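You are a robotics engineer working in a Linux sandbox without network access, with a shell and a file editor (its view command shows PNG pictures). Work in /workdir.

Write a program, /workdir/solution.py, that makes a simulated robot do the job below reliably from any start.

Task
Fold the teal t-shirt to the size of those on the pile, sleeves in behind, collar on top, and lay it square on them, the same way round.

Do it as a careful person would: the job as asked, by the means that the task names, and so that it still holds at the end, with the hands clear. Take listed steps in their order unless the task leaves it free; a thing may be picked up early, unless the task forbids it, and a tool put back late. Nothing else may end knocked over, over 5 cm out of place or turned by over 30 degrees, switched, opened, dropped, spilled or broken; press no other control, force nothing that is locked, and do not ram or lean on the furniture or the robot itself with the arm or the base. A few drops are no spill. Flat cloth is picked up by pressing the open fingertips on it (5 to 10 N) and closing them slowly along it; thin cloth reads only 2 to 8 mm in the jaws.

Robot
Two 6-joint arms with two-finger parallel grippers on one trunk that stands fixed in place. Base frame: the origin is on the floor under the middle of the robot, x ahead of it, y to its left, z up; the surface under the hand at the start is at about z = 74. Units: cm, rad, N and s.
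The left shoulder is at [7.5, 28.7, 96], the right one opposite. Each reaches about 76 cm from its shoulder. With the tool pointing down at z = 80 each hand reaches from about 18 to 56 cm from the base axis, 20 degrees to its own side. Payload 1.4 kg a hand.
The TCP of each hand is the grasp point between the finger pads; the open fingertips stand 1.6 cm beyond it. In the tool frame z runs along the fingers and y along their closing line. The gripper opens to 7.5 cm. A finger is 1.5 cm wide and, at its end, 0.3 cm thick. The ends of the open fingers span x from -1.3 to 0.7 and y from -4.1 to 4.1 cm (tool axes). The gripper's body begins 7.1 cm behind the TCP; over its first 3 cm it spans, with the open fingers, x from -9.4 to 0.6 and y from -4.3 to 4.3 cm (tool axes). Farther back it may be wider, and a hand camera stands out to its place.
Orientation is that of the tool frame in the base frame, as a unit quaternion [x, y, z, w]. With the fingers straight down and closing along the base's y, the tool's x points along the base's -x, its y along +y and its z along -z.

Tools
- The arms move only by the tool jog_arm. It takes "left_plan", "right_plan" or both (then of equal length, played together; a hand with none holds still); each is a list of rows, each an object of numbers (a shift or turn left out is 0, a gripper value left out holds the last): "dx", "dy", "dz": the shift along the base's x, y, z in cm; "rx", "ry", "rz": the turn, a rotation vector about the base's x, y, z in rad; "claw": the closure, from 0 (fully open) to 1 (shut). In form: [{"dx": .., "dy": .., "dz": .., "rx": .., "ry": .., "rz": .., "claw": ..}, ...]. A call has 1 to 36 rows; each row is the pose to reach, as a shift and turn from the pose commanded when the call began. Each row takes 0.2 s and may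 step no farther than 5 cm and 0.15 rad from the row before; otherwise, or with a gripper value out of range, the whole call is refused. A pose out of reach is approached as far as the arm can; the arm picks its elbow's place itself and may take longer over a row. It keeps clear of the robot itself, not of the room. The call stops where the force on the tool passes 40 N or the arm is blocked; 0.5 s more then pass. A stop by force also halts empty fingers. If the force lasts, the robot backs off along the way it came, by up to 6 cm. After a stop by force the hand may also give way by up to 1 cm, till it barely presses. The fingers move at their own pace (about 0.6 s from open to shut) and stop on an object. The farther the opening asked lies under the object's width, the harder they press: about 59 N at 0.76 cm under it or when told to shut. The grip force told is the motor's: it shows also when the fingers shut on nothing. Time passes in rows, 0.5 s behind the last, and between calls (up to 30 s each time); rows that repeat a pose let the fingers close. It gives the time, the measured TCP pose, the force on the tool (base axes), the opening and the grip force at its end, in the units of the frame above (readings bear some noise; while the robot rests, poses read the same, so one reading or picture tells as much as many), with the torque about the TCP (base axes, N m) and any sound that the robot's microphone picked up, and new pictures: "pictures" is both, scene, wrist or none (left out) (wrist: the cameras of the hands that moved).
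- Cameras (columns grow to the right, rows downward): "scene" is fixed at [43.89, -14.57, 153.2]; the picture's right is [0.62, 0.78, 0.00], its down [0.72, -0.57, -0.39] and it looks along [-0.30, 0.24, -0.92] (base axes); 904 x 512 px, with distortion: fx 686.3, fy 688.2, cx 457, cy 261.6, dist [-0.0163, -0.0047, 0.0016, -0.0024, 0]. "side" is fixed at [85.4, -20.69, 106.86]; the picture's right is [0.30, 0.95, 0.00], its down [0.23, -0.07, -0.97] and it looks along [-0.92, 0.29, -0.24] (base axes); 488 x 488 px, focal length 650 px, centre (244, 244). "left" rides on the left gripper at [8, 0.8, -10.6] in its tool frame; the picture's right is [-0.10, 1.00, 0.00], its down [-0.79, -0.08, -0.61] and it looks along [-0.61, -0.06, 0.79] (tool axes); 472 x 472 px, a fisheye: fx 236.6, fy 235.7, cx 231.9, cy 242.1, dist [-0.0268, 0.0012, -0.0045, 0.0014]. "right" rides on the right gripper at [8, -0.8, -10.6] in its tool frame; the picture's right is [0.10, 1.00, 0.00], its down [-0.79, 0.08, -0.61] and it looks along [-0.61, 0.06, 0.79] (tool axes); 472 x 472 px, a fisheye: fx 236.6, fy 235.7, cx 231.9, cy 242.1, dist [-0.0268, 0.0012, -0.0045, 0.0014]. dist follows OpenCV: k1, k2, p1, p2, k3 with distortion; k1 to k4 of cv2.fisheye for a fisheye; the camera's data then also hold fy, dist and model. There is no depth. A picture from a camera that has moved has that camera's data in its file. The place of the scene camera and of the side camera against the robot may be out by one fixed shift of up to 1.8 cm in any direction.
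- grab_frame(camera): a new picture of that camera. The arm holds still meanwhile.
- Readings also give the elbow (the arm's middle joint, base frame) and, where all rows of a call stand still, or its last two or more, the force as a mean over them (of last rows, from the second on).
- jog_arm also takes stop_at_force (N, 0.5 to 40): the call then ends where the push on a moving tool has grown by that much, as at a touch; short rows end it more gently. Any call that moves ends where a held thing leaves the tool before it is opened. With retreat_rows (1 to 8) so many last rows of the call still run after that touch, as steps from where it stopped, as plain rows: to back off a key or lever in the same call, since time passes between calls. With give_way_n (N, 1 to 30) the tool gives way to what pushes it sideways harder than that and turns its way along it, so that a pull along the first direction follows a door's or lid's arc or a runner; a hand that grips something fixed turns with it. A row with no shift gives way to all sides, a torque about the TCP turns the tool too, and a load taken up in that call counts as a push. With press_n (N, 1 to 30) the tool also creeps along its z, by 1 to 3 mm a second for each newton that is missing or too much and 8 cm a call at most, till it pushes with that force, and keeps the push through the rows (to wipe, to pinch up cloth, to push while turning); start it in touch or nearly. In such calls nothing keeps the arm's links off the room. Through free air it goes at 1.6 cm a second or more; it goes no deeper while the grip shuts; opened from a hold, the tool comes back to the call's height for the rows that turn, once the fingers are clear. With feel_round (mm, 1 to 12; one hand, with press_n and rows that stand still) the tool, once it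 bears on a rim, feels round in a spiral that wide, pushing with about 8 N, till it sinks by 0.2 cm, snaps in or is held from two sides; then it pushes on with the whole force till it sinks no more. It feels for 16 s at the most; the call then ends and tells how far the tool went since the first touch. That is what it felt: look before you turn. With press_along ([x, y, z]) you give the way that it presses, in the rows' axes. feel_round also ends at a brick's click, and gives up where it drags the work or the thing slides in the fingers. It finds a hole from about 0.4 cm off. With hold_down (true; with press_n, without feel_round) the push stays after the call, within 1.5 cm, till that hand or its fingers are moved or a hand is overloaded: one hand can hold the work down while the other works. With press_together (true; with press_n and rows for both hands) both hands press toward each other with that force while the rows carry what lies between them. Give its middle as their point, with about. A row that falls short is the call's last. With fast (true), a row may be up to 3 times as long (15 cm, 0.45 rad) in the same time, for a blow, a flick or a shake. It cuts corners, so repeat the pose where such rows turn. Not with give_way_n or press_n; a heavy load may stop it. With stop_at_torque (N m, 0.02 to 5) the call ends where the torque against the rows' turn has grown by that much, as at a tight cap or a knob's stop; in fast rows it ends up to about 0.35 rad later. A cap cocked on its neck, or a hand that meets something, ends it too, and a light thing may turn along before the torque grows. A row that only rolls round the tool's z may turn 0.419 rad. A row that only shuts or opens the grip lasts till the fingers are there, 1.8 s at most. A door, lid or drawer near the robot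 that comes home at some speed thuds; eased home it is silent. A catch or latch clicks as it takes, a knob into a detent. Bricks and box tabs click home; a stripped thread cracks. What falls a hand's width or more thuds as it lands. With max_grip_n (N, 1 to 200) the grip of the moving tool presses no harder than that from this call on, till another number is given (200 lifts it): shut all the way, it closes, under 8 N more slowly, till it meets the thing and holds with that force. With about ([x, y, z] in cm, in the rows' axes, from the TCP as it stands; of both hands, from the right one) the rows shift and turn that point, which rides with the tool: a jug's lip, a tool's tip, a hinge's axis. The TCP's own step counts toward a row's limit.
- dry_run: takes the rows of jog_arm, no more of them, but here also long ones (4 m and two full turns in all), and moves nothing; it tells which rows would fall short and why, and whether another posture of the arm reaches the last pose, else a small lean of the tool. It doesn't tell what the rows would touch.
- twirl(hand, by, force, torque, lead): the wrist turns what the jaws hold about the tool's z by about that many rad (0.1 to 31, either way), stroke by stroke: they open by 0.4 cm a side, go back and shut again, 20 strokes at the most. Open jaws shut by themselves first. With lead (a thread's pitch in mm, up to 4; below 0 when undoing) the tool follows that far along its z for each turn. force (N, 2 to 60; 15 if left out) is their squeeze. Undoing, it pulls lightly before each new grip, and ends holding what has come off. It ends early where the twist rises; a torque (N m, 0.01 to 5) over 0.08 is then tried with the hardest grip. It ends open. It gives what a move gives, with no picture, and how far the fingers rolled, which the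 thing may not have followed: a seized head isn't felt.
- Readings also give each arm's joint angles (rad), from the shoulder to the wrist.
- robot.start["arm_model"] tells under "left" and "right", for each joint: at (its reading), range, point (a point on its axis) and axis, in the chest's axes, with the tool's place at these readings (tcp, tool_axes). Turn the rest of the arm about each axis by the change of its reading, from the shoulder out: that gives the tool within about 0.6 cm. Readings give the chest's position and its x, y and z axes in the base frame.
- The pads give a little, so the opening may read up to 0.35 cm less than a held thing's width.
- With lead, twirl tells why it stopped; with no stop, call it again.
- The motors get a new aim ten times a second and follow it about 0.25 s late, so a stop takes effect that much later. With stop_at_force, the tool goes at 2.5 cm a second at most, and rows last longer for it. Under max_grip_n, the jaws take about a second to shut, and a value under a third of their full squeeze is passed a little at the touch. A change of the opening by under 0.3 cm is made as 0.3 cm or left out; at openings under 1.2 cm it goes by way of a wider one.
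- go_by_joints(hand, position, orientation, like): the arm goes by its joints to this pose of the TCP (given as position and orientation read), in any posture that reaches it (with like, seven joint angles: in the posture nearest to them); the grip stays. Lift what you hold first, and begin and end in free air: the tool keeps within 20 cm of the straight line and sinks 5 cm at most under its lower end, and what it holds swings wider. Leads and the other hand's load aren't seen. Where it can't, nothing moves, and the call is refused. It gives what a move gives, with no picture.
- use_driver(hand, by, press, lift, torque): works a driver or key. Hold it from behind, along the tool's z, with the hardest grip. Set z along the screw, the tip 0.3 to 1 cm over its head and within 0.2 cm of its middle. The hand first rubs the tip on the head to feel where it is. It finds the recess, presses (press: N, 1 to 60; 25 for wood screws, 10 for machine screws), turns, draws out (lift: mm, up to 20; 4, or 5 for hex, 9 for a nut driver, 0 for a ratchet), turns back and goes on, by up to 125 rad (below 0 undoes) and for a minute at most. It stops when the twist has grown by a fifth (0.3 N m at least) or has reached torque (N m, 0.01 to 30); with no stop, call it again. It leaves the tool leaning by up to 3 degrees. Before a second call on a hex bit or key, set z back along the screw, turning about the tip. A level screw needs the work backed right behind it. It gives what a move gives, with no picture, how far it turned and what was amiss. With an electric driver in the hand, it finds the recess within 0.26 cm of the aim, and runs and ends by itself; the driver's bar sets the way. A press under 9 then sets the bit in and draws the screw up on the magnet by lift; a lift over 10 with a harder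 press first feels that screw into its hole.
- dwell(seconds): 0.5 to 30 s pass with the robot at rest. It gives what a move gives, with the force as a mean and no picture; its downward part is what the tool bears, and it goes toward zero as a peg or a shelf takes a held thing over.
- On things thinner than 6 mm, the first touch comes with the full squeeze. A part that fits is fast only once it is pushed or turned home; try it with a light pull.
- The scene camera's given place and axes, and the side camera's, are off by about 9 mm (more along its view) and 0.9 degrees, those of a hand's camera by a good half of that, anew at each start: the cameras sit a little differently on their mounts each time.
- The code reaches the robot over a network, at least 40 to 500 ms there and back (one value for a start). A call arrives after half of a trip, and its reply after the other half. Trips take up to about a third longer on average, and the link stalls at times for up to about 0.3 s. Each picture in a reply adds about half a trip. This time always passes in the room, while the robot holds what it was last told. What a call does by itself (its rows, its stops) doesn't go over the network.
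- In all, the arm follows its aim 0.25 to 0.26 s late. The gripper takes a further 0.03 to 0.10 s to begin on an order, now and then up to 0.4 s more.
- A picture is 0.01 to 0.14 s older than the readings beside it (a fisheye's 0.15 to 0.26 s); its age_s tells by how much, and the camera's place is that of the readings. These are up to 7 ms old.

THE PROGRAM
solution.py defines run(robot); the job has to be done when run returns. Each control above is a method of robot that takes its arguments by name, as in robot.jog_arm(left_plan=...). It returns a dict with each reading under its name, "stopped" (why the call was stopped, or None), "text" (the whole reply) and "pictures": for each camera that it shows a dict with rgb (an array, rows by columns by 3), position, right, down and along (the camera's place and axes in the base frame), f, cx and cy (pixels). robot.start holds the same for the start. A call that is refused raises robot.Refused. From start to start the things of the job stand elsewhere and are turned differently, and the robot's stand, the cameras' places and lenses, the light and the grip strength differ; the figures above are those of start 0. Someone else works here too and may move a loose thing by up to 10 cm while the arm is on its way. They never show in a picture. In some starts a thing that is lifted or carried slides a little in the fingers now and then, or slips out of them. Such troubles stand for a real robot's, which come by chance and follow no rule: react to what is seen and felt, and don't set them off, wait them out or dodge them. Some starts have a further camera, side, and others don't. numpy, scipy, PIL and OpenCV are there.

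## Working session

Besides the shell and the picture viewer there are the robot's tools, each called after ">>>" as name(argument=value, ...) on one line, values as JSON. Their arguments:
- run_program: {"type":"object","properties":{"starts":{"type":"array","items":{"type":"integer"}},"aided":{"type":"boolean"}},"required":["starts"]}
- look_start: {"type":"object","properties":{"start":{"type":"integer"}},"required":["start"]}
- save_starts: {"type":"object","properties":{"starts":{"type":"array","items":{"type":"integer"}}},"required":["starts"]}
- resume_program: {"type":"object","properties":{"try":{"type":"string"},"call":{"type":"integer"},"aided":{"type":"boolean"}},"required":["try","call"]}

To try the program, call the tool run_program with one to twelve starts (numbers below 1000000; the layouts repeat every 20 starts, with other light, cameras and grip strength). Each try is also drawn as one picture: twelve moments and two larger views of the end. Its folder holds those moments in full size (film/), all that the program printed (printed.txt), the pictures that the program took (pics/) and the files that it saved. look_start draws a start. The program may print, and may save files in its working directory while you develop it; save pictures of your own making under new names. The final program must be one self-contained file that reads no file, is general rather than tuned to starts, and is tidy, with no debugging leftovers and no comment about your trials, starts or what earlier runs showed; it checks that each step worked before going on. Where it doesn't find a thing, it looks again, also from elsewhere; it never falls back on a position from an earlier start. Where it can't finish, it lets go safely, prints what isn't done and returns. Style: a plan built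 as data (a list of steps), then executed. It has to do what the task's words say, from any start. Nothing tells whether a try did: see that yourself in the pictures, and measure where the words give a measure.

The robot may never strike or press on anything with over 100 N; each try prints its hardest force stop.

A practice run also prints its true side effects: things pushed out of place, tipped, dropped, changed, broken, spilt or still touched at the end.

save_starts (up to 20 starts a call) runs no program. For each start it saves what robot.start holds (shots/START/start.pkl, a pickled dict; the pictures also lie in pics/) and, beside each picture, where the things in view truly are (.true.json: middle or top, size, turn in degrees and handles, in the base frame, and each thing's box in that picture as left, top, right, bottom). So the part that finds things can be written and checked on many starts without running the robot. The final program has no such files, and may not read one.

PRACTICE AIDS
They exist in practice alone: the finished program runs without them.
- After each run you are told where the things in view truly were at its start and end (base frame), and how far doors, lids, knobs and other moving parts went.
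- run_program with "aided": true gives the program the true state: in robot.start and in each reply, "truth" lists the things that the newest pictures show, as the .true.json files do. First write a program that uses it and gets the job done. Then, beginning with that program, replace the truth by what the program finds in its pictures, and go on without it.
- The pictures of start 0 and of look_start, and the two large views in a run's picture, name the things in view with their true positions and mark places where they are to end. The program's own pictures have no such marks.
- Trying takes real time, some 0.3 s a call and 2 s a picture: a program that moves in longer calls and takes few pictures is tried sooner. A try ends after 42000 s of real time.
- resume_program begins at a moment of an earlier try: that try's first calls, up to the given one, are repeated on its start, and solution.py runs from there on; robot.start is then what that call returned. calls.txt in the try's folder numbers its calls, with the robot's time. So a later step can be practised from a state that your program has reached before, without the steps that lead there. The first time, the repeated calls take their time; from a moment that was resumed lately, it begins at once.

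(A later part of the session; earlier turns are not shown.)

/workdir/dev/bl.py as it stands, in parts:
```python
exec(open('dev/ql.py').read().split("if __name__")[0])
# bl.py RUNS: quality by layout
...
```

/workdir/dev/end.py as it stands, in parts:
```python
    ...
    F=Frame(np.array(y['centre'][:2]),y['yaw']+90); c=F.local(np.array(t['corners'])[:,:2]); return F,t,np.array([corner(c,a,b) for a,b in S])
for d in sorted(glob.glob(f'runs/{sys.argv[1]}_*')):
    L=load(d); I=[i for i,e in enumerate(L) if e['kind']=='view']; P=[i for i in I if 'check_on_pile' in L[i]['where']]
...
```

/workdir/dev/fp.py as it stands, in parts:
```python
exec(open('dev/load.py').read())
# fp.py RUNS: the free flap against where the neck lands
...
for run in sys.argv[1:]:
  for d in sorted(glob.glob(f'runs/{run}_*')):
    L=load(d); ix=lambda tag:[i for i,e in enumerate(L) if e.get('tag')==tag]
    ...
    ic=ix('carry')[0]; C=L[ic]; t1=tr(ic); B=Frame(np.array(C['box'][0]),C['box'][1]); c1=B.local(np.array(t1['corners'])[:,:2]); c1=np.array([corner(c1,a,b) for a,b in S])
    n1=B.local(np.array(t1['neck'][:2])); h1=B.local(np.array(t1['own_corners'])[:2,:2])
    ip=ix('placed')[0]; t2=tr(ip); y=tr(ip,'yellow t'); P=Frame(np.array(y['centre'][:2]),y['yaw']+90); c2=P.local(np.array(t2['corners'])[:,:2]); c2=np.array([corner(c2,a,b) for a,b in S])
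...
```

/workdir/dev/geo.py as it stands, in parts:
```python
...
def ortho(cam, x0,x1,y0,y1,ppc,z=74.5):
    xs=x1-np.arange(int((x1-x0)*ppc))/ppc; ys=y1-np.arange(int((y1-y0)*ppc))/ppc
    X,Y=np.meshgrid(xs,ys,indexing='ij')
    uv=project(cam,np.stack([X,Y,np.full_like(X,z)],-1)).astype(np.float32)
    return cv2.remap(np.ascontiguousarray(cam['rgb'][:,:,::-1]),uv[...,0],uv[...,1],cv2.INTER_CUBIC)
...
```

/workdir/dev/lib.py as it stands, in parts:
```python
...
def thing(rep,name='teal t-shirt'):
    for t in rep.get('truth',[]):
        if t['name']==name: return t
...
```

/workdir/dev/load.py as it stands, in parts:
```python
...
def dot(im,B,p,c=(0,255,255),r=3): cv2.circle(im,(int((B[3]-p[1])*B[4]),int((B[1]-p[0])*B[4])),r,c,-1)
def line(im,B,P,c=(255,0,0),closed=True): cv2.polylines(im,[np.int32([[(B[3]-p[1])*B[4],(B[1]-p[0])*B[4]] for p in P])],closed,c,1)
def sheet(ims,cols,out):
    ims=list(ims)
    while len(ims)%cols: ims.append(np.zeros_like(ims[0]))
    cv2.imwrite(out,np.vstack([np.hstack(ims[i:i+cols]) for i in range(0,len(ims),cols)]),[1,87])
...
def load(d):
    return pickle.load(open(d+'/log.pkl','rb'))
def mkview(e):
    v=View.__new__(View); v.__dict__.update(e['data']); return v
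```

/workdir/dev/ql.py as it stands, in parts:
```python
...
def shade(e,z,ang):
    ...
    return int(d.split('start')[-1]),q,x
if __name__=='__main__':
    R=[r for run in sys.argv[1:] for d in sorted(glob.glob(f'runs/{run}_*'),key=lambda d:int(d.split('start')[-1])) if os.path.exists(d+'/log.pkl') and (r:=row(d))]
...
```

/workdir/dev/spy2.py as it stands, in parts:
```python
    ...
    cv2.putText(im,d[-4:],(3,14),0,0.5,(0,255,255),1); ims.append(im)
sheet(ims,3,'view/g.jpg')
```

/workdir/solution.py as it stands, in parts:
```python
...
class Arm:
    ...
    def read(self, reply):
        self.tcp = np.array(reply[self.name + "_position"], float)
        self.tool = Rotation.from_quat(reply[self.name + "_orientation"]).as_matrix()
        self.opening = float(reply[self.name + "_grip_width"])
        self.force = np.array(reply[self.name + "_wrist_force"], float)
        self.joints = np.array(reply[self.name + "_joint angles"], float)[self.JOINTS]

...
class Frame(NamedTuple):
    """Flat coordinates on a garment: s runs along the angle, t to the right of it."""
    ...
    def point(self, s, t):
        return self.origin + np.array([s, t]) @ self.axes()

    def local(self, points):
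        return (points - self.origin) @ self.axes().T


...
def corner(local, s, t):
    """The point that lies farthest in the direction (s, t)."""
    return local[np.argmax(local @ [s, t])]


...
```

>>> run_program(starts=[8401,8422,8443,8468,8487,8511,8533,8558,8579,8585,8616,8632], aided=true)

```text
start 8401: the program ran to its end; ended at 145 s after 75 calls; force stops 0; side effects: none; picture: runs/047_start8401/film.png
truly, at the start (base frame, cm): teal t-shirt middle [35.4, 1.2, 75.2], its own corners (two of the hem, then the upper outer ends) [[38.2, 19.5, 75.1], [34.6, 15.7, 74.2], [48.2, 9.2, 74.9], [39.3, -7.7, 74.6]], the middle of its top edge [41.2, -15.5, 74.2], 47% lying open; folded yellow t-shirt middle [37.7, -45.8, 77.1], turned -79.0 degrees; folded white t-shirt middle [37.7, -44.8, 75.0], turned -81.0 degrees; wooden cruet stand middle [68.6, -39.0, 75.3], turned 90.0 degrees
truly, at the end (base frame, cm): teal t-shirt middle [36.2, -44.5, 79.6], its own corners (two of the hem, then the upper outer ends) [[41.0, -38.2, 79.7], [42.2, -45.6, 79.0], [40.5, -40.5, 78.7], [38.3, -45.4, 79.4]], the middle of its top edge [48.2, -43.8, 78.3], 29% lying open; folded yellow t-shirt middle [37.5, -44.5, 77.1], turned -80.0 degrees; folded white t-shirt middle [37.5, -43.9, 75.0], turned -81.0 degrees
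The shirt lies folded on the pile.

start 8422: the program ran to its end; ended at 174 s after 83 calls; force stops 0; side effects: none; picture: runs/047_start8422/film.png
truly, at the start (base frame, cm): teal t-shirt middle [46.5, -1.5, 75.2], its own corners (two of the hem, then the upper outer ends) [[50.9, 16.5, 75.1], [46.9, 13.0, 74.2], [59.9, 5.4, 74.8], [49.7, -10.7, 74.6]], the middle of its top edge [50.9, -18.7, 74.2], 47% lying open; folded yellow t-shirt middle [42.2, -40.6, 77.1], turned -84.0 degrees; folded white t-shirt middle [42.2, -39.9, 75.0], turned -87.0 degrees
truly, at the end (base frame, cm): teal t-shirt middle [40.5, -39.3, 79.5], its own corners (two of the hem, then the upper outer ends) [[47.5, -34.4, 79.0], [46.7, -43.1, 79.0], [45.1, -35.7, 79.0], [40.6, -39.7, 79.2]], the middle of its top edge [52.1, -37.5, 78.3], 29% lying open; folded yellow t-shirt middle [41.9, -39.1, 77.1], turned -90.0 degrees; folded white t-shirt middle [41.9, -39.1, 75.0], turned -90.0 degrees
The shirt lies folded on the pile.

start 8443: the program ran to its end; ended at 190 s after 95 calls; force stops 0; side effects: none; picture: runs/047_start8443/film.png
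truly, at the start (base frame, cm): teal t-shirt middle [42.8, 2.5, 75.2], its own corners (two of the hem, then the upper outer ends) [[45.0, 20.9, 75.1], [41.5, 16.9, 74.2], [55.3, 11.0, 74.8], [47.0, -6.3, 74.6]], the middle of its top edge [49.2, -14.0, 74.2], 46% lying open; folded yellow t-shirt middle [48.0, -37.9, 77.1], turned -122.0 degrees; folded white t-shirt middle [47.8, -37.1, 75.0], turned -124.0 degrees
truly, at the end (base frame, cm): teal t-shirt middle [45.4, -37.5, 79.5], its own corners (two of the hem, then the upper outer ends) [[53.1, -36.3, 78.8], [47.0, -43.3, 79.5], [50.9, -38.6, 79.4], [48.1, -38.1, 79.1]], the middle of its top edge [54.5, -42.4, 78.3], 31% lying open; folded yellow t-shirt middle [47.1, -36.9, 77.1], turned -123.0 degrees; folded white t-shirt middle [47.2, -35.4, 75.0], turned -121.0 degrees; wooden cruet stand middle [73.6, -34.0, 75.3], turned 90.0 degrees
Not done: lay the shirt square on the pile (its edges are off the pile's).

start 8468: the program ran to its end; ended at 183 s after 81 calls; force stops 0; side effects: none; picture: runs/047_start8468/film.png
truly, at the start (base frame, cm): teal t-shirt middle [42.7, -8.5, 75.2], its own corners (two of the hem, then the upper outer ends) [[49.6, 8.7, 75.1], [45.2, 5.8, 74.2], [57.0, -3.6, 74.8], [44.5, -18.1, 74.6]], the middle of its top edge [44.6, -26.1, 74.2], 47% lying open; folded yellow t-shirt middle [38.4, -49.8, 77.1], turned -105.0 degrees; folded white t-shirt middle [38.2, -49.6, 75.0], turned -107.0 degrees
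truly, at the end (base frame, cm): teal t-shirt middle [37.3, -49.3, 79.6], its own corners (two of the hem, then the upper outer ends) [[43.8, -46.4, 79.0], [41.5, -53.4, 79.4], [38.6, -55.9, 80.7], [40.3, -50.7, 78.7]], the middle of its top edge [48.7, -54.5, 78.4], 29% lying open; folded yellow t-shirt middle [39.1, -48.7, 77.1], turned -108.0 degrees; folded white t-shirt middle [39.0, -48.7, 75.0], turned -109.0 degrees
The shirt lies folded on the pile.

start 8487: the program ran to its end; ended at 177 s after 83 calls; force stops 0; side effects: none; picture: runs/047_start8487/film.png
truly, at the start (base frame, cm): teal t-shirt middle [30.7, -2.2, 75.2], its own corners (two of the hem, then the upper outer ends) [[36.2, 15.5, 75.1], [32.0, 12.2, 74.2], [44.5, 3.9, 74.9], [33.3, -11.6, 74.6]], the middle of its top edge [34.0, -19.6, 74.2], 47% lying open; folded yellow t-shirt middle [32.5, -40.8, 77.1], turned -71.0 degrees; folded white t-shirt middle [32.3, -40.3, 75.0], turned -74.0 degrees; wooden cruet stand middle [63.6, -34.0, 75.3], turned 90.0 degrees; checked napkin middle [68.9, -0.5, 75.3], its own corners [[83.1, 14.2, 74.0], [57.3, 17.0, 74.0], [58.0, -17.0, 74.0], [74.2, -18.6, 74.0]], 65% lying open
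truly, at the end (base frame, cm): teal t-shirt middle [31.6, -40.6, 79.6], its own corners (two of the hem, then the upper outer ends) [[34.6, -35.2, 79.1], [36.5, -42.0, 79.1], [37.6, -45.9, 80.2], [36.0, -40.1, 80.2]], the middle of its top edge [40.2, -38.8, 78.3], 27% lying open; folded yellow t-shirt middle [32.8, -39.0, 77.1], turned -73.0 degrees; folded white t-shirt middle [32.7, -38.9, 75.0], turned -74.0 degrees; bread basket middle [69.0, 34.0, 76.0], turned 90.0 degrees; wooden cruet stand middle [63.6, -34.0, 75.3], turned 90.0 degrees
The shirt lies folded on the pile.

start 8511: the program ran to its end; ended at 166 s after 87 calls; force stops 0; side effects: none; picture: runs/047_start8511/film.png
truly, at the start (base frame, cm): teal t-shirt middle [36.6, -11.9, 75.2], its own corners (two of the hem, then the upper outer ends) [[40.3, 6.3, 75.1], [36.5, 2.6, 74.2], [49.8, -4.5, 74.9], [40.1, -21.0, 74.6]], the middle of its top edge [41.6, -28.9, 74.2], 47% lying open; folded yellow t-shirt middle [50.4, -49.9, 77.1], turned -87.0 degrees; folded white t-shirt middle [50.5, -49.5, 75.0], turned -89.0 degrees
truly, at the end (base frame, cm): teal t-shirt middle [49.8, -48.0, 79.4], its own corners (two of the hem, then the upper outer ends) [[57.1, -42.6, 79.6], [55.9, -50.6, 79.1], [55.5, -44.3, 78.9], [51.2, -47.8, 79.2]], the middle of its top edge [61.6, -48.9, 78.3], 30% lying open; folded yellow t-shirt middle [50.6, -48.0, 77.1], turned -89.0 degrees; folded white t-shirt middle [50.7, -48.0, 75.0], turned -91.0 degrees
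The shirt lies folded on the pile.

start 8533: the program ran to its end; ended at 197 s after 83 calls; force stops 0; side effects: none; picture: runs/047_start8533/film.png
truly, at the start (base frame, cm): teal t-shirt middle [47.9, -3.9, 75.2], its own corners (two of the hem, then the upper outer ends) [[57.4, 12.0, 75.1], [52.6, 9.8, 74.2], [62.8, -1.2, 74.9], [48.2, -13.7, 74.6]], the middle of its top edge [47.0, -21.6, 74.2], 47% lying open; folded yellow t-shirt middle [45.6, -40.3, 77.1], turned -91.0 degrees; folded white t-shirt middle [45.4, -40.1, 75.0], turned -93.0 degrees
truly, at the end (base frame, cm): teal t-shirt middle [43.5, -38.9, 79.5], its own corners (two of the hem, then the upper outer ends) [[49.4, -33.1, 78.7], [48.7, -41.2, 79.0], [46.4, -38.6, 79.5], [44.9, -39.4, 80.4]], the middle of its top edge [55.8, -40.8, 78.3], 30% lying open; folded yellow t-shirt middle [45.4, -38.5, 77.1], turned -89.0 degrees; folded white t-shirt middle [45.3, -38.5, 75.0], turned -90.0 degrees
The shirt lies folded on the pile.

start 8558: the program ran to its end; ended at 160 s after 76 calls; force stops 0; side effects: none; picture: runs/047_start8558/film.png
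truly, at the start (base frame, cm): teal t-shirt middle [46.9, 3.5, 75.2], its own corners (two of the hem, then the upper outer ends) [[50.9, 21.6, 75.1], [47.0, 18.0, 74.2], [60.2, 10.7, 74.8], [50.2, -5.7, 74.6]], the middle of its top edge [51.6, -13.6, 74.2], 47% lying open; folded yellow t-shirt middle [41.9, -34.5, 77.1], turned -84.0 degrees; folded white t-shirt middle [41.9, -33.8, 75.0], turned -86.0 degrees
truly, at the end (base frame, cm): teal t-shirt middle [40.4, -34.2, 79.6], its own corners (two of the hem, then the upper outer ends) [[45.6, -29.5, 79.1], [46.2, -35.5, 79.2], [44.7, -29.7, 79.3], [42.3, -35.2, 79.3]], the middle of its top edge [52.3, -33.2, 78.3], 28% lying open; folded yellow t-shirt middle [41.9, -33.5, 77.1], turned -84.0 degrees; folded white t-shirt middle [42.1, -33.1, 75.0], turned -85.0 degrees
The shirt lies folded on the pile.

start 8579: the program ran to its end; ended at 158 s after 80 calls; force stops 0; side effects: none; picture: runs/047_start8579/film.png
truly, at the start (base frame, cm): teal t-shirt middle [36.5, 5.4, 75.2], its own corners (two of the hem, then the upper outer ends) [[45.9, 21.4, 75.1], [41.1, 19.2, 74.2], [51.4, 8.2, 74.8], [36.9, -4.4, 74.6]], the middle of its top edge [35.7, -12.3, 74.2], 47% lying open; folded yellow t-shirt middle [40.2, -39.7, 77.1], turned -112.0 degrees; folded white t-shirt middle [40.0, -38.9, 75.0], turned -114.0 degrees
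truly, at the end (base frame, cm): teal t-shirt middle [39.5, -37.6, 79.6], its own corners (two of the hem, then the upper outer ends) [[47.2, -34.6, 79.7], [43.8, -42.2, 79.3], [45.0, -36.4, 78.9], [41.1, -38.0, 79.2]], the middle of its top edge [50.5, -42.1, 78.3], 30% lying open; folded yellow t-shirt middle [40.5, -38.2, 77.1], turned -111.0 degrees; folded white t-shirt middle [40.3, -37.6, 75.0], turned -116.0 degrees; wooden cruet stand middle [68.6, -34.0, 75.3], turned 90.0 degrees
The shirt lies folded on the pile.

start 8585: the program ran to its end; ended at 122 s after 66 calls; force stops 0; side effects: none; picture: runs/047_start8585/film.png
truly, at the start (base frame, cm): teal t-shirt middle [36.2, 10.5, 75.2], its own corners (two of the hem, then the upper outer ends) [[44.6, 27.1, 75.1], [39.9, 24.5, 74.2], [50.9, 14.2, 74.8], [37.2, 0.8, 74.6]], the middle of its top edge [36.6, -7.2, 74.2], 47% lying open; folded yellow t-shirt middle [36.0, -27.9, 77.1], turned -92.0 degrees; folded white t-shirt middle [35.9, -27.8, 75.0], turned -95.0 degrees
truly, at the end (base frame, cm): teal t-shirt middle [34.4, -27.7, 79.4], its own corners (two of the hem, then the upper outer ends) [[39.5, -23.2, 79.0], [39.3, -30.6, 79.0], [39.8, -23.2, 79.2], [36.6, -29.2, 79.2]], the middle of its top edge [46.5, -29.9, 78.3], 30% lying open; folded yellow t-shirt middle [36.0, -27.9, 77.1], turned -92.0 degrees; folded white t-shirt middle [35.9, -27.8, 75.0], turned -95.0 degrees
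The shirt lies folded on the pile.

start 8616: the program ran to its end; ended at 193 s after 90 calls; force stops 0; side effects: none; picture: runs/047_start8616/film.png
truly, at the start (base frame, cm): teal t-shirt middle [31.4, 3.2, 75.2], its own corners (two of the hem, then the upper outer ends) [[38.2, 20.4, 75.1], [33.8, 17.5, 74.2], [45.7, 8.2, 74.8], [33.2, -6.4, 74.6]], the middle of its top edge [33.4, -14.4, 74.2], 47% lying open; folded yellow t-shirt middle [38.2, -41.2, 77.1], turned -76.0 degrees; folded white t-shirt middle [38.0, -40.3, 75.0], turned -78.0 degrees; wooden cruet stand middle [63.6, -34.0, 75.3], turned 90.0 degrees
truly, at the end (base frame, cm): teal t-shirt middle [37.7, -41.1, 79.5], its own corners (two of the hem, then the upper outer ends) [[42.2, -35.2, 79.2], [43.3, -41.8, 79.0], [43.4, -42.6, 79.4], [40.1, -41.0, 80.3]], the middle of its top edge [49.2, -39.0, 79.0], 30% lying open; folded yellow t-shirt middle [38.3, -40.9, 77.1], turned -79.0 degrees; folded white t-shirt middle [38.2, -40.4, 75.0], turned -79.0 degrees; bread basket middle [69.0, 34.0, 76.0], turned 90.0 degrees; wooden cruet stand middle [63.6, -34.0, 75.3], turned 90.0 degrees
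The shirt lies folded on the pile.

start 8632: the program ran to its end; ended at 168 s after 89 calls; force stops 0; side effects: none; picture: runs/047_start8632/film.png
truly, at the start (base frame, cm): teal t-shirt middle [30.5, -2.2, 75.2], its own corners (two of the hem, then the upper outer ends) [[37.9, 14.8, 75.1], [33.4, 12.0, 74.2], [44.9, 2.4, 74.9], [32.0, -11.8, 74.6]], the middle of its top edge [31.9, -19.9, 74.2], 47% lying open; folded yellow t-shirt middle [38.1, -39.6, 77.1], turned -104.0 degrees; folded white t-shirt middle [38.0, -39.4, 75.0], turned -106.0 degrees; wooden cruet stand middle [68.6, -39.0, 75.3], turned 90.0 degrees
truly, at the end (base frame, cm): teal t-shirt middle [37.7, -38.0, 79.6], its own corners (two of the hem, then the upper outer ends) [[45.3, -34.6, 79.0], [42.3, -42.9, 79.0], [39.9, -37.5, 78.7], [39.3, -39.0, 79.7]], the middle of its top edge [49.0, -42.3, 78.3], 30% lying open; folded yellow t-shirt middle [38.4, -38.5, 77.1], turned -106.0 degrees; folded white t-shirt middle [38.2, -38.7, 75.0], turned -106.0 degrees
The shirt lies folded on the pile.
```

```bash
cd /workdir; cp old/final_040.py solution.py; cat > dev/pt.py <<'E'
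exec(open('dev/ql.py').read().split("if __name__")[0])
ims=[]; S=((1,-1),(1,1),(-1,1),(-1,-1))
for d in sorted(glob.glob(f'runs/{sys.argv[1]}_*'),key=lambda d:(int(d[-4:])//20%4,d)):
    L=load(d); ix=lambda tag:[i for i,e in enumerate(L) if e.get('tag')==tag]
    tr=lambda i,n='teal': next(thing(x['reply'].get('truth'),n) for x in L[:i][::-1] if 'reply' in x and thing(x['reply'].get('truth'),n))
    rows=[]
    for i in ix('placed')[:2]:
        t=tr(i); y=tr(i,'yellow t'); P=Frame(np.array(y['centre'][:2]),y['yaw']+90); c=P.local(np.array(t['corners'])[:,:2]); c=np.array([corner(c,a,b) for a,b in S])
        e=[e for e in L[:i] if e['kind']=='view'][-1]; q=shade(e,80.2,P.angle)
        rows.append([c[:2,0].mean(),c[2:,0].mean(),P.local(np.array(t['neck'][:2]))[0],c[[0,3],1].mean(),c[1:3,1].mean(),t['top_z']-78.2,q[0],100*q[1],q[2],q[3],q[4]])
        o=np.round(P.origin); B=[o[0]-17,o[0]+17,o[1]-17,o[1]+17,6]; im=ortho(mkview(e),79.4,B); line(im,B,[P.point(a*11.45,b*9.45) for a,b in S]); cv2.putText(im,d[-4:],(30,18),0,0.5,(255,0,0),2); ims.append(im)
    rows=np.array(rows); C=L[ix('carry')[0]]
    print(d[-4:],int(d[-4:])//20%4,'flap %.1f'%(C['length']-C['hang']),rows[0],'->',rows[1]-rows[0],[round(L[i]['force'][2]) for i in ix('pat')])
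print('front back neck left right top rough fill l w waist'); sheet(ims,6,'view/g.jpg')
E
python dev/pt.py 047
```

```text
8401 0 flap 7.3 [ 10.  -10.2  10.5  -9.4   9.6   4.3   3.1  94.2  20.8  18.8   2.7] -> [-0.1 -0.2  0.1 -0.  -0.  -0.5 -0.3  0.3 -0.   0.  -0. ] [4]
8487 0 flap 10.0 [  8.3 -11.    7.1  -8.1   9.6   4.6   3.9  95.3  20.7  18.2   1.5] -> [-0.  -0.1  0.  -0.  -0.  -0.1 -0.2  0.2  0.   0.1 -0.1] [5]
8579 0 flap 7.6 [  9.4 -10.3  10.6 -10.    9.6   4.3   3.   93.7  21.2  19.    2.3] -> [ 0.1  0.   0.1  0.1  0.  -0.5 -0.1  0.6  0.1 -0.  -0.4] [3]
8422 1 flap 7.3 [  9.5 -10.8  10.   -9.2   9.3   4.3   3.7  94.6  20.7  18.2   2.3] -> [-0.  -0.1  0.2  0.   0.1 -0.5 -0.2  0.   0.2  0.   0.1] [2, 3]
8511 1 flap 6.6 [10.1 -9.9 11.  -9.7  9.5  3.7  3.  93.7 20.8 19.5  2.7] -> [-0.  -0.   0.1 -0.   0.  -0.4  0.1 -0.4  0.1  0.1 -0.1] [2, 2]
8585 1 flap 8.0 [  9.9 -10.6  10.5  -9.3   9.3   4.4   3.2  93.5  21.4  19.    2.2] -> [ 0.1 -0.2  0.1  0.1 -0.  -0.3 -0.3  1.   0.2  0.1 -0.5] [3, 2]
8443 2 flap 9.1 [  9.4 -10.2   8.9  -8.7  11.1   4.3   3.1  89.7  21.9  20.1   2.4] -> [ 0.  -0.2  0.  -0.   0.1 -0.9  1.2 -5.4  0.7 -0.2 -0.1] [2, 2]
8533 2 flap 8.9 [ 10.8 -11.   10.2  -8.5   8.5   4.6   2.3  93.   21.7  18.5   2. ] -> [ 0.1 -0.1  0.1 -0.  -0.  -0.8 -0.1  0.1  0.3  0.1 -0.3] [3, 2]
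8616 2 flap 7.7 [10.1 -9.5 10.8 -9.6  9.7  4.7  3.5 93.1 20.9 18.9  2.8] -> [ 0.2 -0.2  0.2  0.   0.  -1.1 -0.2  1.4  0.1  0.1 -1.1] [3, 3]
8468 3 flap 8.0 [ 10.6 -10.7  11.   -7.6   9.7   4.6   4.2  93.6  21.3  18.5   2.3] -> [-0.8 -0.4 -0.1  0.3  0.7 -0.2 -0.6  0.   0.3 -0.  -0. ] [2]
8558 3 flap 7.9 [  9.7 -10.3  10.3  -8.9   9.8   4.1   3.3  92.6  21.   18.6   3.3] -> [-0.1 -0.1  0.1  0.1  0.1 -0.1  0.3  0.   0.1 -0.1  0.1] [2]
8632 3 flap 7.3 [ 10.9  -9.4  11.1 -10.4   8.8   4.1   3.2  91.6  20.7  19.6   3.8] -> [-0.  -0.   0.1 -0.   0.  -0.3  0.1  0.6  0.1 -0.1 -0.4] [2]
front back neck left right top rough fill l w waist
```

View /workdir/view/g.jpg

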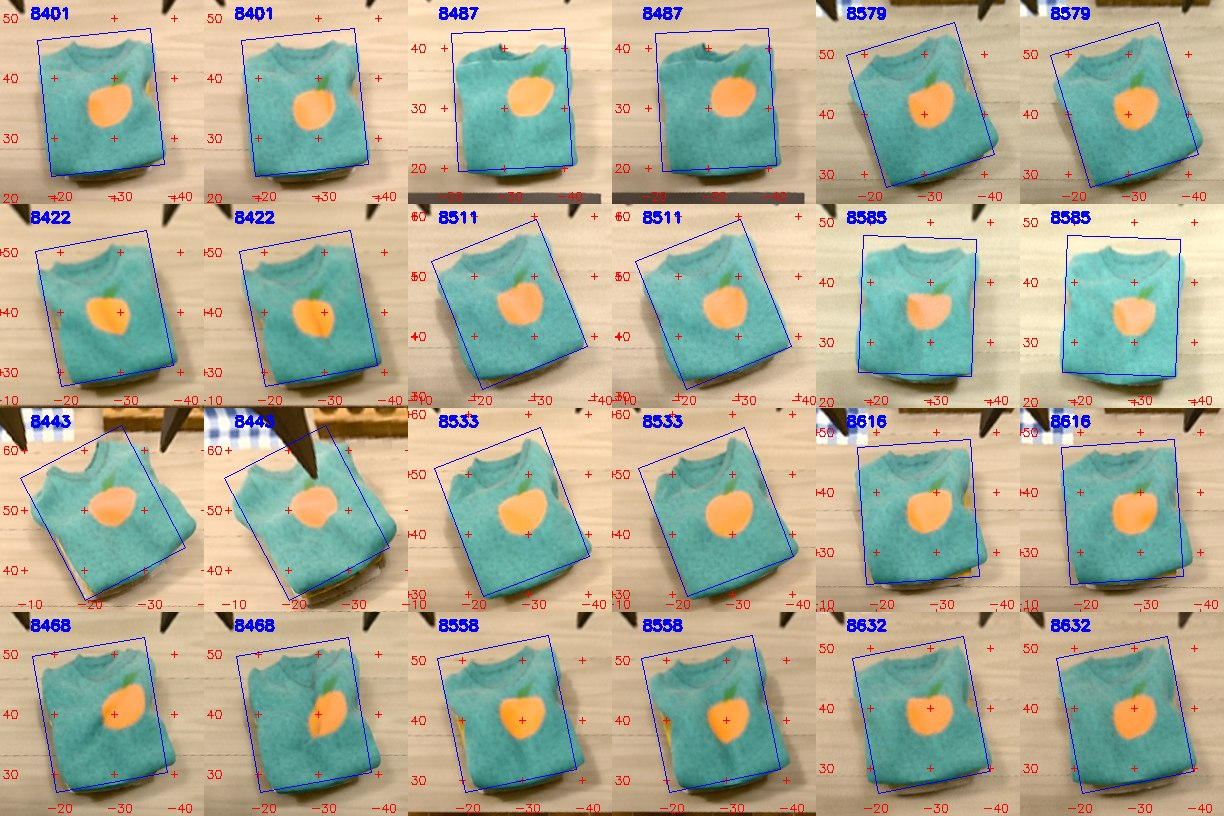

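```bash
cd /workdir; python dev/fp.py 047 2>&1 | grep -v -i "warn\|c /=" | head -15; grep -h "# drift" runs/047_*/log.txt | cut -c1-80; for s in 8487 8443 8533; do grep -h "# half\|# slip\|# chosen\|# collar\|# halved\|# strip" runs/047_start$s/log.txt | sed -n '6,14p' | cut -c1-250; echo; done
```

```text
  run     n  len0  flap Tflap  loss neck- margi   end count  drag   hem first strok    px   ang soone  head    h2
   47  8511  22.2   6.6   6.9   0.8   4.3   2.6  -0.9  16.0  18.0  42.5   3.1   1.0  45.3  22.0   0.0 -82.0   3.7
   47  8616  23.0   7.7   7.2   1.7   5.4   1.8  -1.1  16.0  17.6  42.5   2.9   1.0  36.6   4.0   0.0 -82.0   4.7
   47  8401  22.8   7.3   7.3   1.5   5.8   1.5  -0.7  16.0  18.0  42.5   2.6   0.0  35.9   6.0   0.0 -82.0   4.3
   47  8422  22.8   7.3   7.5   1.7   4.5   3.1  -1.6  15.0  17.8  42.4   2.8   1.0  40.6  11.0   0.0 -82.0   4.3
   47  8579  23.0   7.6   7.8   1.4   5.3   2.5  -0.4  16.0  18.4  42.8   2.5   1.0  41.5  17.0   0.0 -82.0   4.3
   47  8558  23.2   7.9   7.9   1.6   5.6   2.3  -1.2  16.0  18.0  42.8   2.5   0.0  41.0  12.0   0.0 -82.0   4.1
   47  8632  22.8   7.3   8.0   1.4   5.4   2.6  -1.2  16.0  17.8  42.4   2.6   1.0  38.8  11.0   0.0 -82.0   4.1
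   47  8468  23.3   8.0   8.2   1.3   6.7   1.5  -1.4  16.0  17.7  42.6   2.3   1.0  39.9  10.0   0.0 -82.0   4.6
   47  8585  23.3   8.0   8.3   1.7   6.9   1.4  -2.3  28.0  20.8  43.1   2.5   0.0  36.0  -2.0   0.0 -82.0   4.4
   47  8533  24.0   8.9   8.7   1.5   5.7   3.0  -1.0  16.0  17.2  42.4   2.9   1.0  43.6  21.0   0.0 -82.0   4.6
   47  8443  24.1   9.1   9.4   4.0   7.4   2.0  -1.6  16.0  18.1  42.7   2.5   1.0  49.5  28.0   0.0 -82.0   4.3
   47  8487  24.8  10.0  10.3   6.1   9.2   1.1  -1.7  16.0  17.8  42.8   2.3   1.0  31.4   3.0   0.0 -82.0   4.6
mean         23.3   8.0   8.1   2.1   6.0   2.1  -1.3  16.9  18.1  42.6   2.6   0.8  40.0  11.9   0.0 -82.0   4.3
sd            0.7   0.9   0.9   1.4   1.3   0.6   0.5   3.4   0.9   0.2   0.3   0.4   4.6   8.4   0.0   0.0   0.3
  # drift {'drift': [0.15, 1.0], 'count': 16, 'end': -0.75, 'hem': [[35.75, 8.15
  # drift {'drift': [-0.69, -1.21], 'count': 15, 'end': -1.59, 'hem': [[36.06, 7
  # drift {'drift': [-0.74, 0.6], 'count': 16, 'end': -1.64, 'hem': [[36.81, 7.2
  # drift {'drift': [-0.54, -0.91], 'count': 16, 'end': -1.44, 'hem': [[34.2, 7.
  # drift {'drift': [-0.79, 1.18], 'count': 16, 'end': -1.69, 'hem': [[35.88, 7.
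  # drift {'drift': [0.02, 0.39], 'count': 16, 'end': -0.88, 'hem': [[35.86, 8.0
  # drift {'drift': [-0.15, -0.72], 'count': 16, 'end': -1.05, 'hem': [[35.53, 7
  # drift {'drift': [-0.35, -0.75], 'count': 16, 'end': -1.25, 'hem': [[35.12, 7
  # drift {'drift': [0.52, -0.25], 'count': 16, 'end': -0.38, 'hem': [[34.65, 8.
  # drift {'drift': [-1.2, 0.29], 'count': 28, 'end': -2.32, 'hem': [[34.7, 6.8]
  # drift {'drift': [-0.16, 0.44], 'count': 16, 'end': -1.06, 'hem': [[34.96, 7.
  # drift {'drift': [-0.34, 1.26], 'count': 16, 'end': -1.24, 'hem': [[34.85, 7.
  # strip {'length': 43.42, 'widths': [17.9, 17.79, 17.88, 18.05, 17.96]}
  # half {'width': 17.66, 'frame': [[25.53, -16.93], 89.21], 'spots': {'left': [2.78, 1.24], 'right': [1.76, 16.65]}, 'hem': 42.85, 'drag': 17.79, 'land': 22.78}
  # chosen {'choice': [0, [-70, 20], [72, 24]]}
  # slip {'name': 'left', 'slip': [-0.3, -0.22, 0.12], 'doubt': 0.0, 'goal': [26.81, -14.16, 74.3]}
  # slip {'name': 'right', 'slip': [0.27, 0.59, -0.04], 'doubt': 0.0, 'goal': [42.21, -15.39, 74.3]}
  # halved {'length': 23.06, 'width': 19.87}
  # collar {'ends': [11.6, 11.86, 10.89, 10.95, 13.23, 14.02, 14.05, 14.34]}
  # halved {'length': 24.75, 'width': 19.0}
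  # collar {'ends': [15.0, 15.5, 16.75, 16.25, 15.25, 15.25, 16.0, 16.25]}

  # strip {'length': 43.57, 'widths': [19.38, 19.2, 18.84, 18.69, 18.29]}
  # half {'width': 17.98, 'frame': [[26.78, -16.49], 88.95], 'spots': {'left': [2.35, 1.24], 'right': [2.7, 18.63]}, 'hem': 42.71, 'drag': 18.05, 'land': 22.14}
  # chosen {'choice': [0, [-70, 20], [72, 24]]}
  # slip {'name': 'left', 'slip': [-0.01, 0.0, 0.09], 'doubt': 0.0, 'goal': [28.06, -14.16, 74.3]}
  # slip {'name': 'right', 'slip': [0.16, 0.85, -0.11], 'doubt': 0.0, 'goal': [45.46, -14.14, 74.3]}
  # halved {'length': 20.58, 'width': 21.83}
  # collar {'ends': [12.43, 11.97, 10.89, 11.0, 11.85, 12.71, 13.06, 13.13]}
  # halved {'length': 24.14, 'width': 21.31}
  # collar {'ends': [16.13, 16.67, 17.44, 16.47, 15.77, 15.55, 15.84, 16.11]}

  # strip {'length': 43.34, 'widths': [18.97, 18.37, 18.62, 18.93, 18.58]}
  # half {'width': 18.19, 'frame': [[26.08, -16.84], 87.52], 'spots': {'left': [2.77, 2.63], 'right': [3.0, 17.78]}, 'hem': 42.44, 'drag': 17.17, 'land': 22.39}
  # chosen {'choice': [0, [-70, 20], [72, 24]]}
  # slip {'name': 'left', 'slip': [-0.55, -0.72, 0.06], 'doubt': 0.04, 'goal': [28.83, -14.19, 74.3]}
  # slip {'name': 'right', 'slip': [1.07, 0.48, 0.05], 'doubt': 0.04, 'goal': [43.98, -14.62, 74.3]}
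  # halved {'length': 20.38, 'width': 21.25}
  # collar {'ends': [13.63, 13.72, 11.61, 11.73, 11.85, 11.94, 12.33, 12.82]}
  # halved {'length': 24.0, 'width': 20.56}
  # collar {'ends': [15.21, 16.09, 16.5, 17.37, 16.42, 15.58, 15.29, 16.45]}
```

```bash
cd /workdir; cat > dev/st.py <<'E'
exec(open('dev/load.py').read())
# st.py RUNS: the halved shirt, before and after the stroke, against where the shoulders were aimed
S=((1,-1),(1,1),(-1,1),(-1,-1)); R=[]
for run in sys.argv[1:]:
  for d in sorted(glob.glob(f'runs/{run}_*')):
    L=load(d); ix=lambda tag:[i for i,e in enumerate(L) if e.get('tag')==tag]
    if not ix('carry'): continue
    tr=lambda i,n='teal': next(thing(x['reply'].get('truth'),n) for x in L[:i][::-1] if 'reply' in x and thing(x['reply'].get('truth'),n))
    H=ix('halved'); hf=L[ix('half')[0]]; F=Frame(np.array(hf['frame'][0]),hf['frame'][1]); t0,a,b=tr(ix('half')[0]),tr(H[0]),tr(ix('carry')[0]); dr=L[ix('drift')[0]]
    loc=lambda t,k: F.local(np.array(t[k]).reshape(-1,3)[:,:2]); cs=lambda t: np.array([corner(loc(t,'corners'),p,q) for p,q in S])
    due=hf['hem']-hf['drag']; shift=0.7*np.atleast_1d(dr['drift'])[0] if np.ndim(dr['drift']) else 0
    R.append([int(run),int(d[-4:]),len(H)>1,L[ix('carry')[0]]['length'],loc(t0,'own_corners')[0,0]-hf['hem'],loc(t0,'neck')[0,0],loc(a,'own_corners')[0,0]-due,loc(a,'own_corners')[1,0]-due,dr['end'],shift,cs(a)[2:,0].mean()-due,cs(b)[2:,0].mean()-cs(a)[2:,0].mean(),loc(b,'neck')[0,0]-due-shift,*(cs(b)[:2,0]-due-shift),np.mean(L[ix('collar')[-1]]['ends']),*[p[0] for p in hf['spots'].values()],*(cs(t0)[[3,2],0])])
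R=np.array(R,float); N='run n strok len0 hem0 neck0 hemL hemR end shift back dback neck shL shR ends spL spR cL cR'.split(); print(' '.join('%5s'%k for k in N))
for r in R[np.argsort(R[:,3])][[0,1,2,*range(-9,0)]]: print('%5d %5d'%tuple(r[:2]),' '.join('%5.1f'%v for v in r[2:]))
print('mean       ',' '.join('%5.1f'%v for v in R[:,2:].mean(0))); print('sd         ',' '.join('%5.1f'%v for v in R[:,2:].std(0)))
C=np.corrcoef(R[:,2:].T)
for k in ('len0','neck','hemL'): print('%11s'%k,' '.join('%5.2f'%v for v in C[N.index(k)-2]))
pickle.dump((R,N),open('/tmp/st.pkl','wb'))
E
python dev/st.py 037 038 039 041 044 046 047
```

```text
  run     n strok  len0  hem0 neck0  hemL  hemR   end shift  back dback  neck   shL   shR  ends   spL   spR    cL    cR
   44  7752   1.0  22.0   0.4   1.1   0.2  -0.9  -0.4   0.0 -17.1   0.0   4.0   2.3   3.8  15.9   2.6   2.4   2.0   1.7
   41  7235   0.0  22.2   1.0   1.3   0.2  -0.2   0.1   0.0 -17.2   0.0   4.8   3.8   5.1  16.0   2.9   2.3   2.5   1.6
   44  7844   0.0  22.2   0.9   1.3   1.9   0.5   0.3   0.0 -16.4   0.0   4.4   4.4   3.3  16.2   3.1   2.5   2.7   1.3
   44  7816   1.0  23.6   0.2   1.0  -0.8  -1.8  -1.5   0.0 -16.7   0.1   6.3   5.0   7.7  16.2   2.9   2.1   2.2   1.0
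   37  6637   0.0  23.6  -0.0   0.9  -1.1  -0.9  -1.6   0.0 -17.4   0.0   5.8   5.3   5.1  16.2   2.5   1.9   1.7   1.0
   38  6934   0.0  23.7   0.2   1.0  -0.7  -2.5  -2.0   0.0 -17.7   0.0   5.8   5.6   3.9  16.2   2.8   2.6   2.2   1.7
   38  6878   0.0  23.7   0.5   1.3  -0.7  -1.4  -1.5   0.0 -16.4   0.0   6.0   4.9   5.6  16.1   2.6   2.1   2.6   1.6
   39  7136   1.0  23.8  -0.1   1.1  -0.7  -2.5  -1.9   0.0 -17.4   0.0   5.7   5.0   4.6  16.1   3.3   2.3   2.6   1.2
   47  8533   1.0  24.0   1.0   1.1   0.2  -1.4  -1.0  -0.1 -17.0   0.0   5.8   5.7   6.6  16.1   2.8   3.0   2.3   0.9
   47  8443   1.0  24.1  -0.0   0.9  -0.8  -1.3  -1.6  -0.5 -16.3  -0.1   7.3   7.1   5.2  16.2   2.3   2.7   1.8   1.7
   46  8307   0.0  24.2  -0.2   1.1  -0.4  -1.7  -1.1   0.0 -16.5   0.0   7.0   6.5   5.8  15.9   2.8   2.3   2.4   1.3
   47  8487   1.0  24.8  -0.4   0.9  -1.6  -1.7  -1.7  -0.6 -16.5  -0.0   8.2   5.8   8.0  15.8   2.8   1.8   1.9   0.8
mean          0.4  23.1   0.3   1.1  -0.0  -1.0  -1.0  -0.0 -16.8  -0.0   5.5   5.0   4.8  16.0   2.9   2.3   2.3   1.4
sd            0.5   0.5   0.4   0.2   0.6   0.6   0.5   0.2   0.5   0.1   0.7   0.9   0.9   0.2   0.3   0.3   0.4   0.3
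       len0  0.05  1.00 -0.30 -0.04 -0.57 -0.54 -0.54 -0.29  0.03 -0.06  0.73  0.51  0.48  0.25 -0.11 -0.03 -0.08 -0.14
       neck  0.06  0.73 -0.11 -0.01 -0.25 -0.22 -0.22 -0.30  0.48 -0.09  1.00  0.67  0.66 -0.03 -0.09 -0.14 -0.10 -0.14
       hemL  0.14 -0.57  0.60  0.19  1.00  0.48  0.71  0.43  0.46 -0.09 -0.25  0.01 -0.33 -0.10  0.23  0.05  0.28  0.09
```

```bash
cd /workdir; cat > dev/hv.py <<'E'
exec(open('dev/load.py').read())
# hv.py run_start...: strip, halved, after the stroke
ims=[]
for a in sys.argv[1:]:
    L=load(glob.glob(f'runs/*_start{a}')[0]); ix=lambda tag:[i for i,e in enumerate(L) if e.get('tag')==tag]
    vw=lambda i: mkview([e for e in L[:i] if e['kind']=='view'][-1])
    hf=L[ix('half')[0]]; F=Frame(np.array(hf['frame'][0]),hf['frame'][1])
    for j,i in enumerate((ix('strip')[-1],ix('halved')[0],ix('halved')[-1])):
        B=[21,51,-19,17,8]; im=ortho(vw(i),75,B); cv2.putText(im,a,(30,18),0,0.5,(255,0,0),2)
        if j==0:
            for p in hf['spots'].values(): dot(im,B,F.point(*p))
        ims.append(im)
sheet(ims,3,'view/g.jpg')
E
python dev/hv.py 8487 8443 8307 8533; python - <<'E'
import pickle,numpy as np
R,N=pickle.load(open('/tmp/st.pkl','rb'))
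for k in range(20):
    r=R[R[:,1]%20==k]; print(k,len(r),' '.join('%s %.1f'%(n,r[:,N.index(n)].mean()) for n in ('len0','hem0','hemL','neck','shL','shR')),r[:,3].round(1))
E
```

```text
0 4 len0 23.0 hem0 0.5 hemL 0.4 neck 6.0 shL 6.0 shR 4.4 [22.8 23.2 23.3 22.8]
1 2 len0 22.6 hem0 0.3 hemL 0.1 neck 5.5 shL 5.1 shR 4.7 [22.3 22.8]
2 2 len0 23.0 hem0 0.6 hemL -0.3 neck 4.9 shL 4.3 shR 4.0 [23.1 22.8]
3 3 len0 23.3 hem0 0.1 hemL -0.0 neck 5.9 shL 5.9 shR 4.0 [23.1 22.8 24.1]
4 4 len0 22.7 hem0 0.7 hemL 1.0 neck 5.5 shL 4.7 shR 4.8 [23.1 23.  22.2 22.8]
5 5 len0 23.0 hem0 -0.2 hemL -0.8 neck 5.1 shL 4.7 shR 4.7 [23.3 23.  22.7 22.7 23.3]
6 4 len0 23.3 hem0 0.5 hemL -0.6 neck 5.4 shL 4.9 shR 4.9 [23.2 23.  23.5 23.5]
7 6 len0 23.8 hem0 -0.1 hemL -0.3 neck 6.2 shL 6.0 shR 5.4 [23.4 23.5 23.4 23.3 24.2 24.8]
8 3 len0 22.8 hem0 0.2 hemL 0.1 neck 5.5 shL 5.2 shR 4.7 [22.7 22.5 23.3]
9 4 len0 22.8 hem0 0.6 hemL 0.3 neck 5.6 shL 4.5 shR 5.3 [23.  23.  22.2 23.1]
10 4 len0 23.1 hem0 0.5 hemL -0.0 neck 5.9 shL 5.5 shR 4.8 [23.2 23.  23.1 23.2]
11 4 len0 22.9 hem0 0.4 hemL 0.2 neck 5.3 shL 4.6 shR 4.6 [23.5 22.9 22.9 22.2]
12 6 len0 22.8 hem0 0.7 hemL 0.2 neck 5.4 shL 4.4 shR 4.8 [22.8 22.9 23.1 22.  23.5 22.8]
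13 2 len0 23.8 hem0 0.4 hemL -0.5 neck 6.0 shL 6.0 shR 5.8 [23.5 24. ]
14 4 len0 23.0 hem0 0.5 hemL 0.1 neck 5.3 shL 5.3 shR 4.2 [23.2 23.7 22.3 22.6]
15 4 len0 22.8 hem0 0.7 hemL 0.2 neck 5.3 shL 4.6 shR 4.7 [23.  22.6 22.2 23.3]
16 8 len0 23.3 hem0 0.3 hemL -0.2 neck 5.7 shL 5.0 shR 5.1 [23.  23.2 23.8 23.5 23.4 23.6 22.7 23. ]
17 4 len0 23.4 hem0 0.1 hemL -0.3 neck 5.5 shL 5.2 shR 4.4 [23.6 23.5 23.2 23.5]
18 3 len0 23.3 hem0 0.1 hemL -0.6 neck 5.4 shL 4.3 shR 5.1 [23.7 23.  23.2]
19 5 len0 22.9 hem0 0.2 hemL -0.0 neck 5.0 shL 4.4 shR 4.3 [22.8 23.2 22.5 23.  23. ]
```

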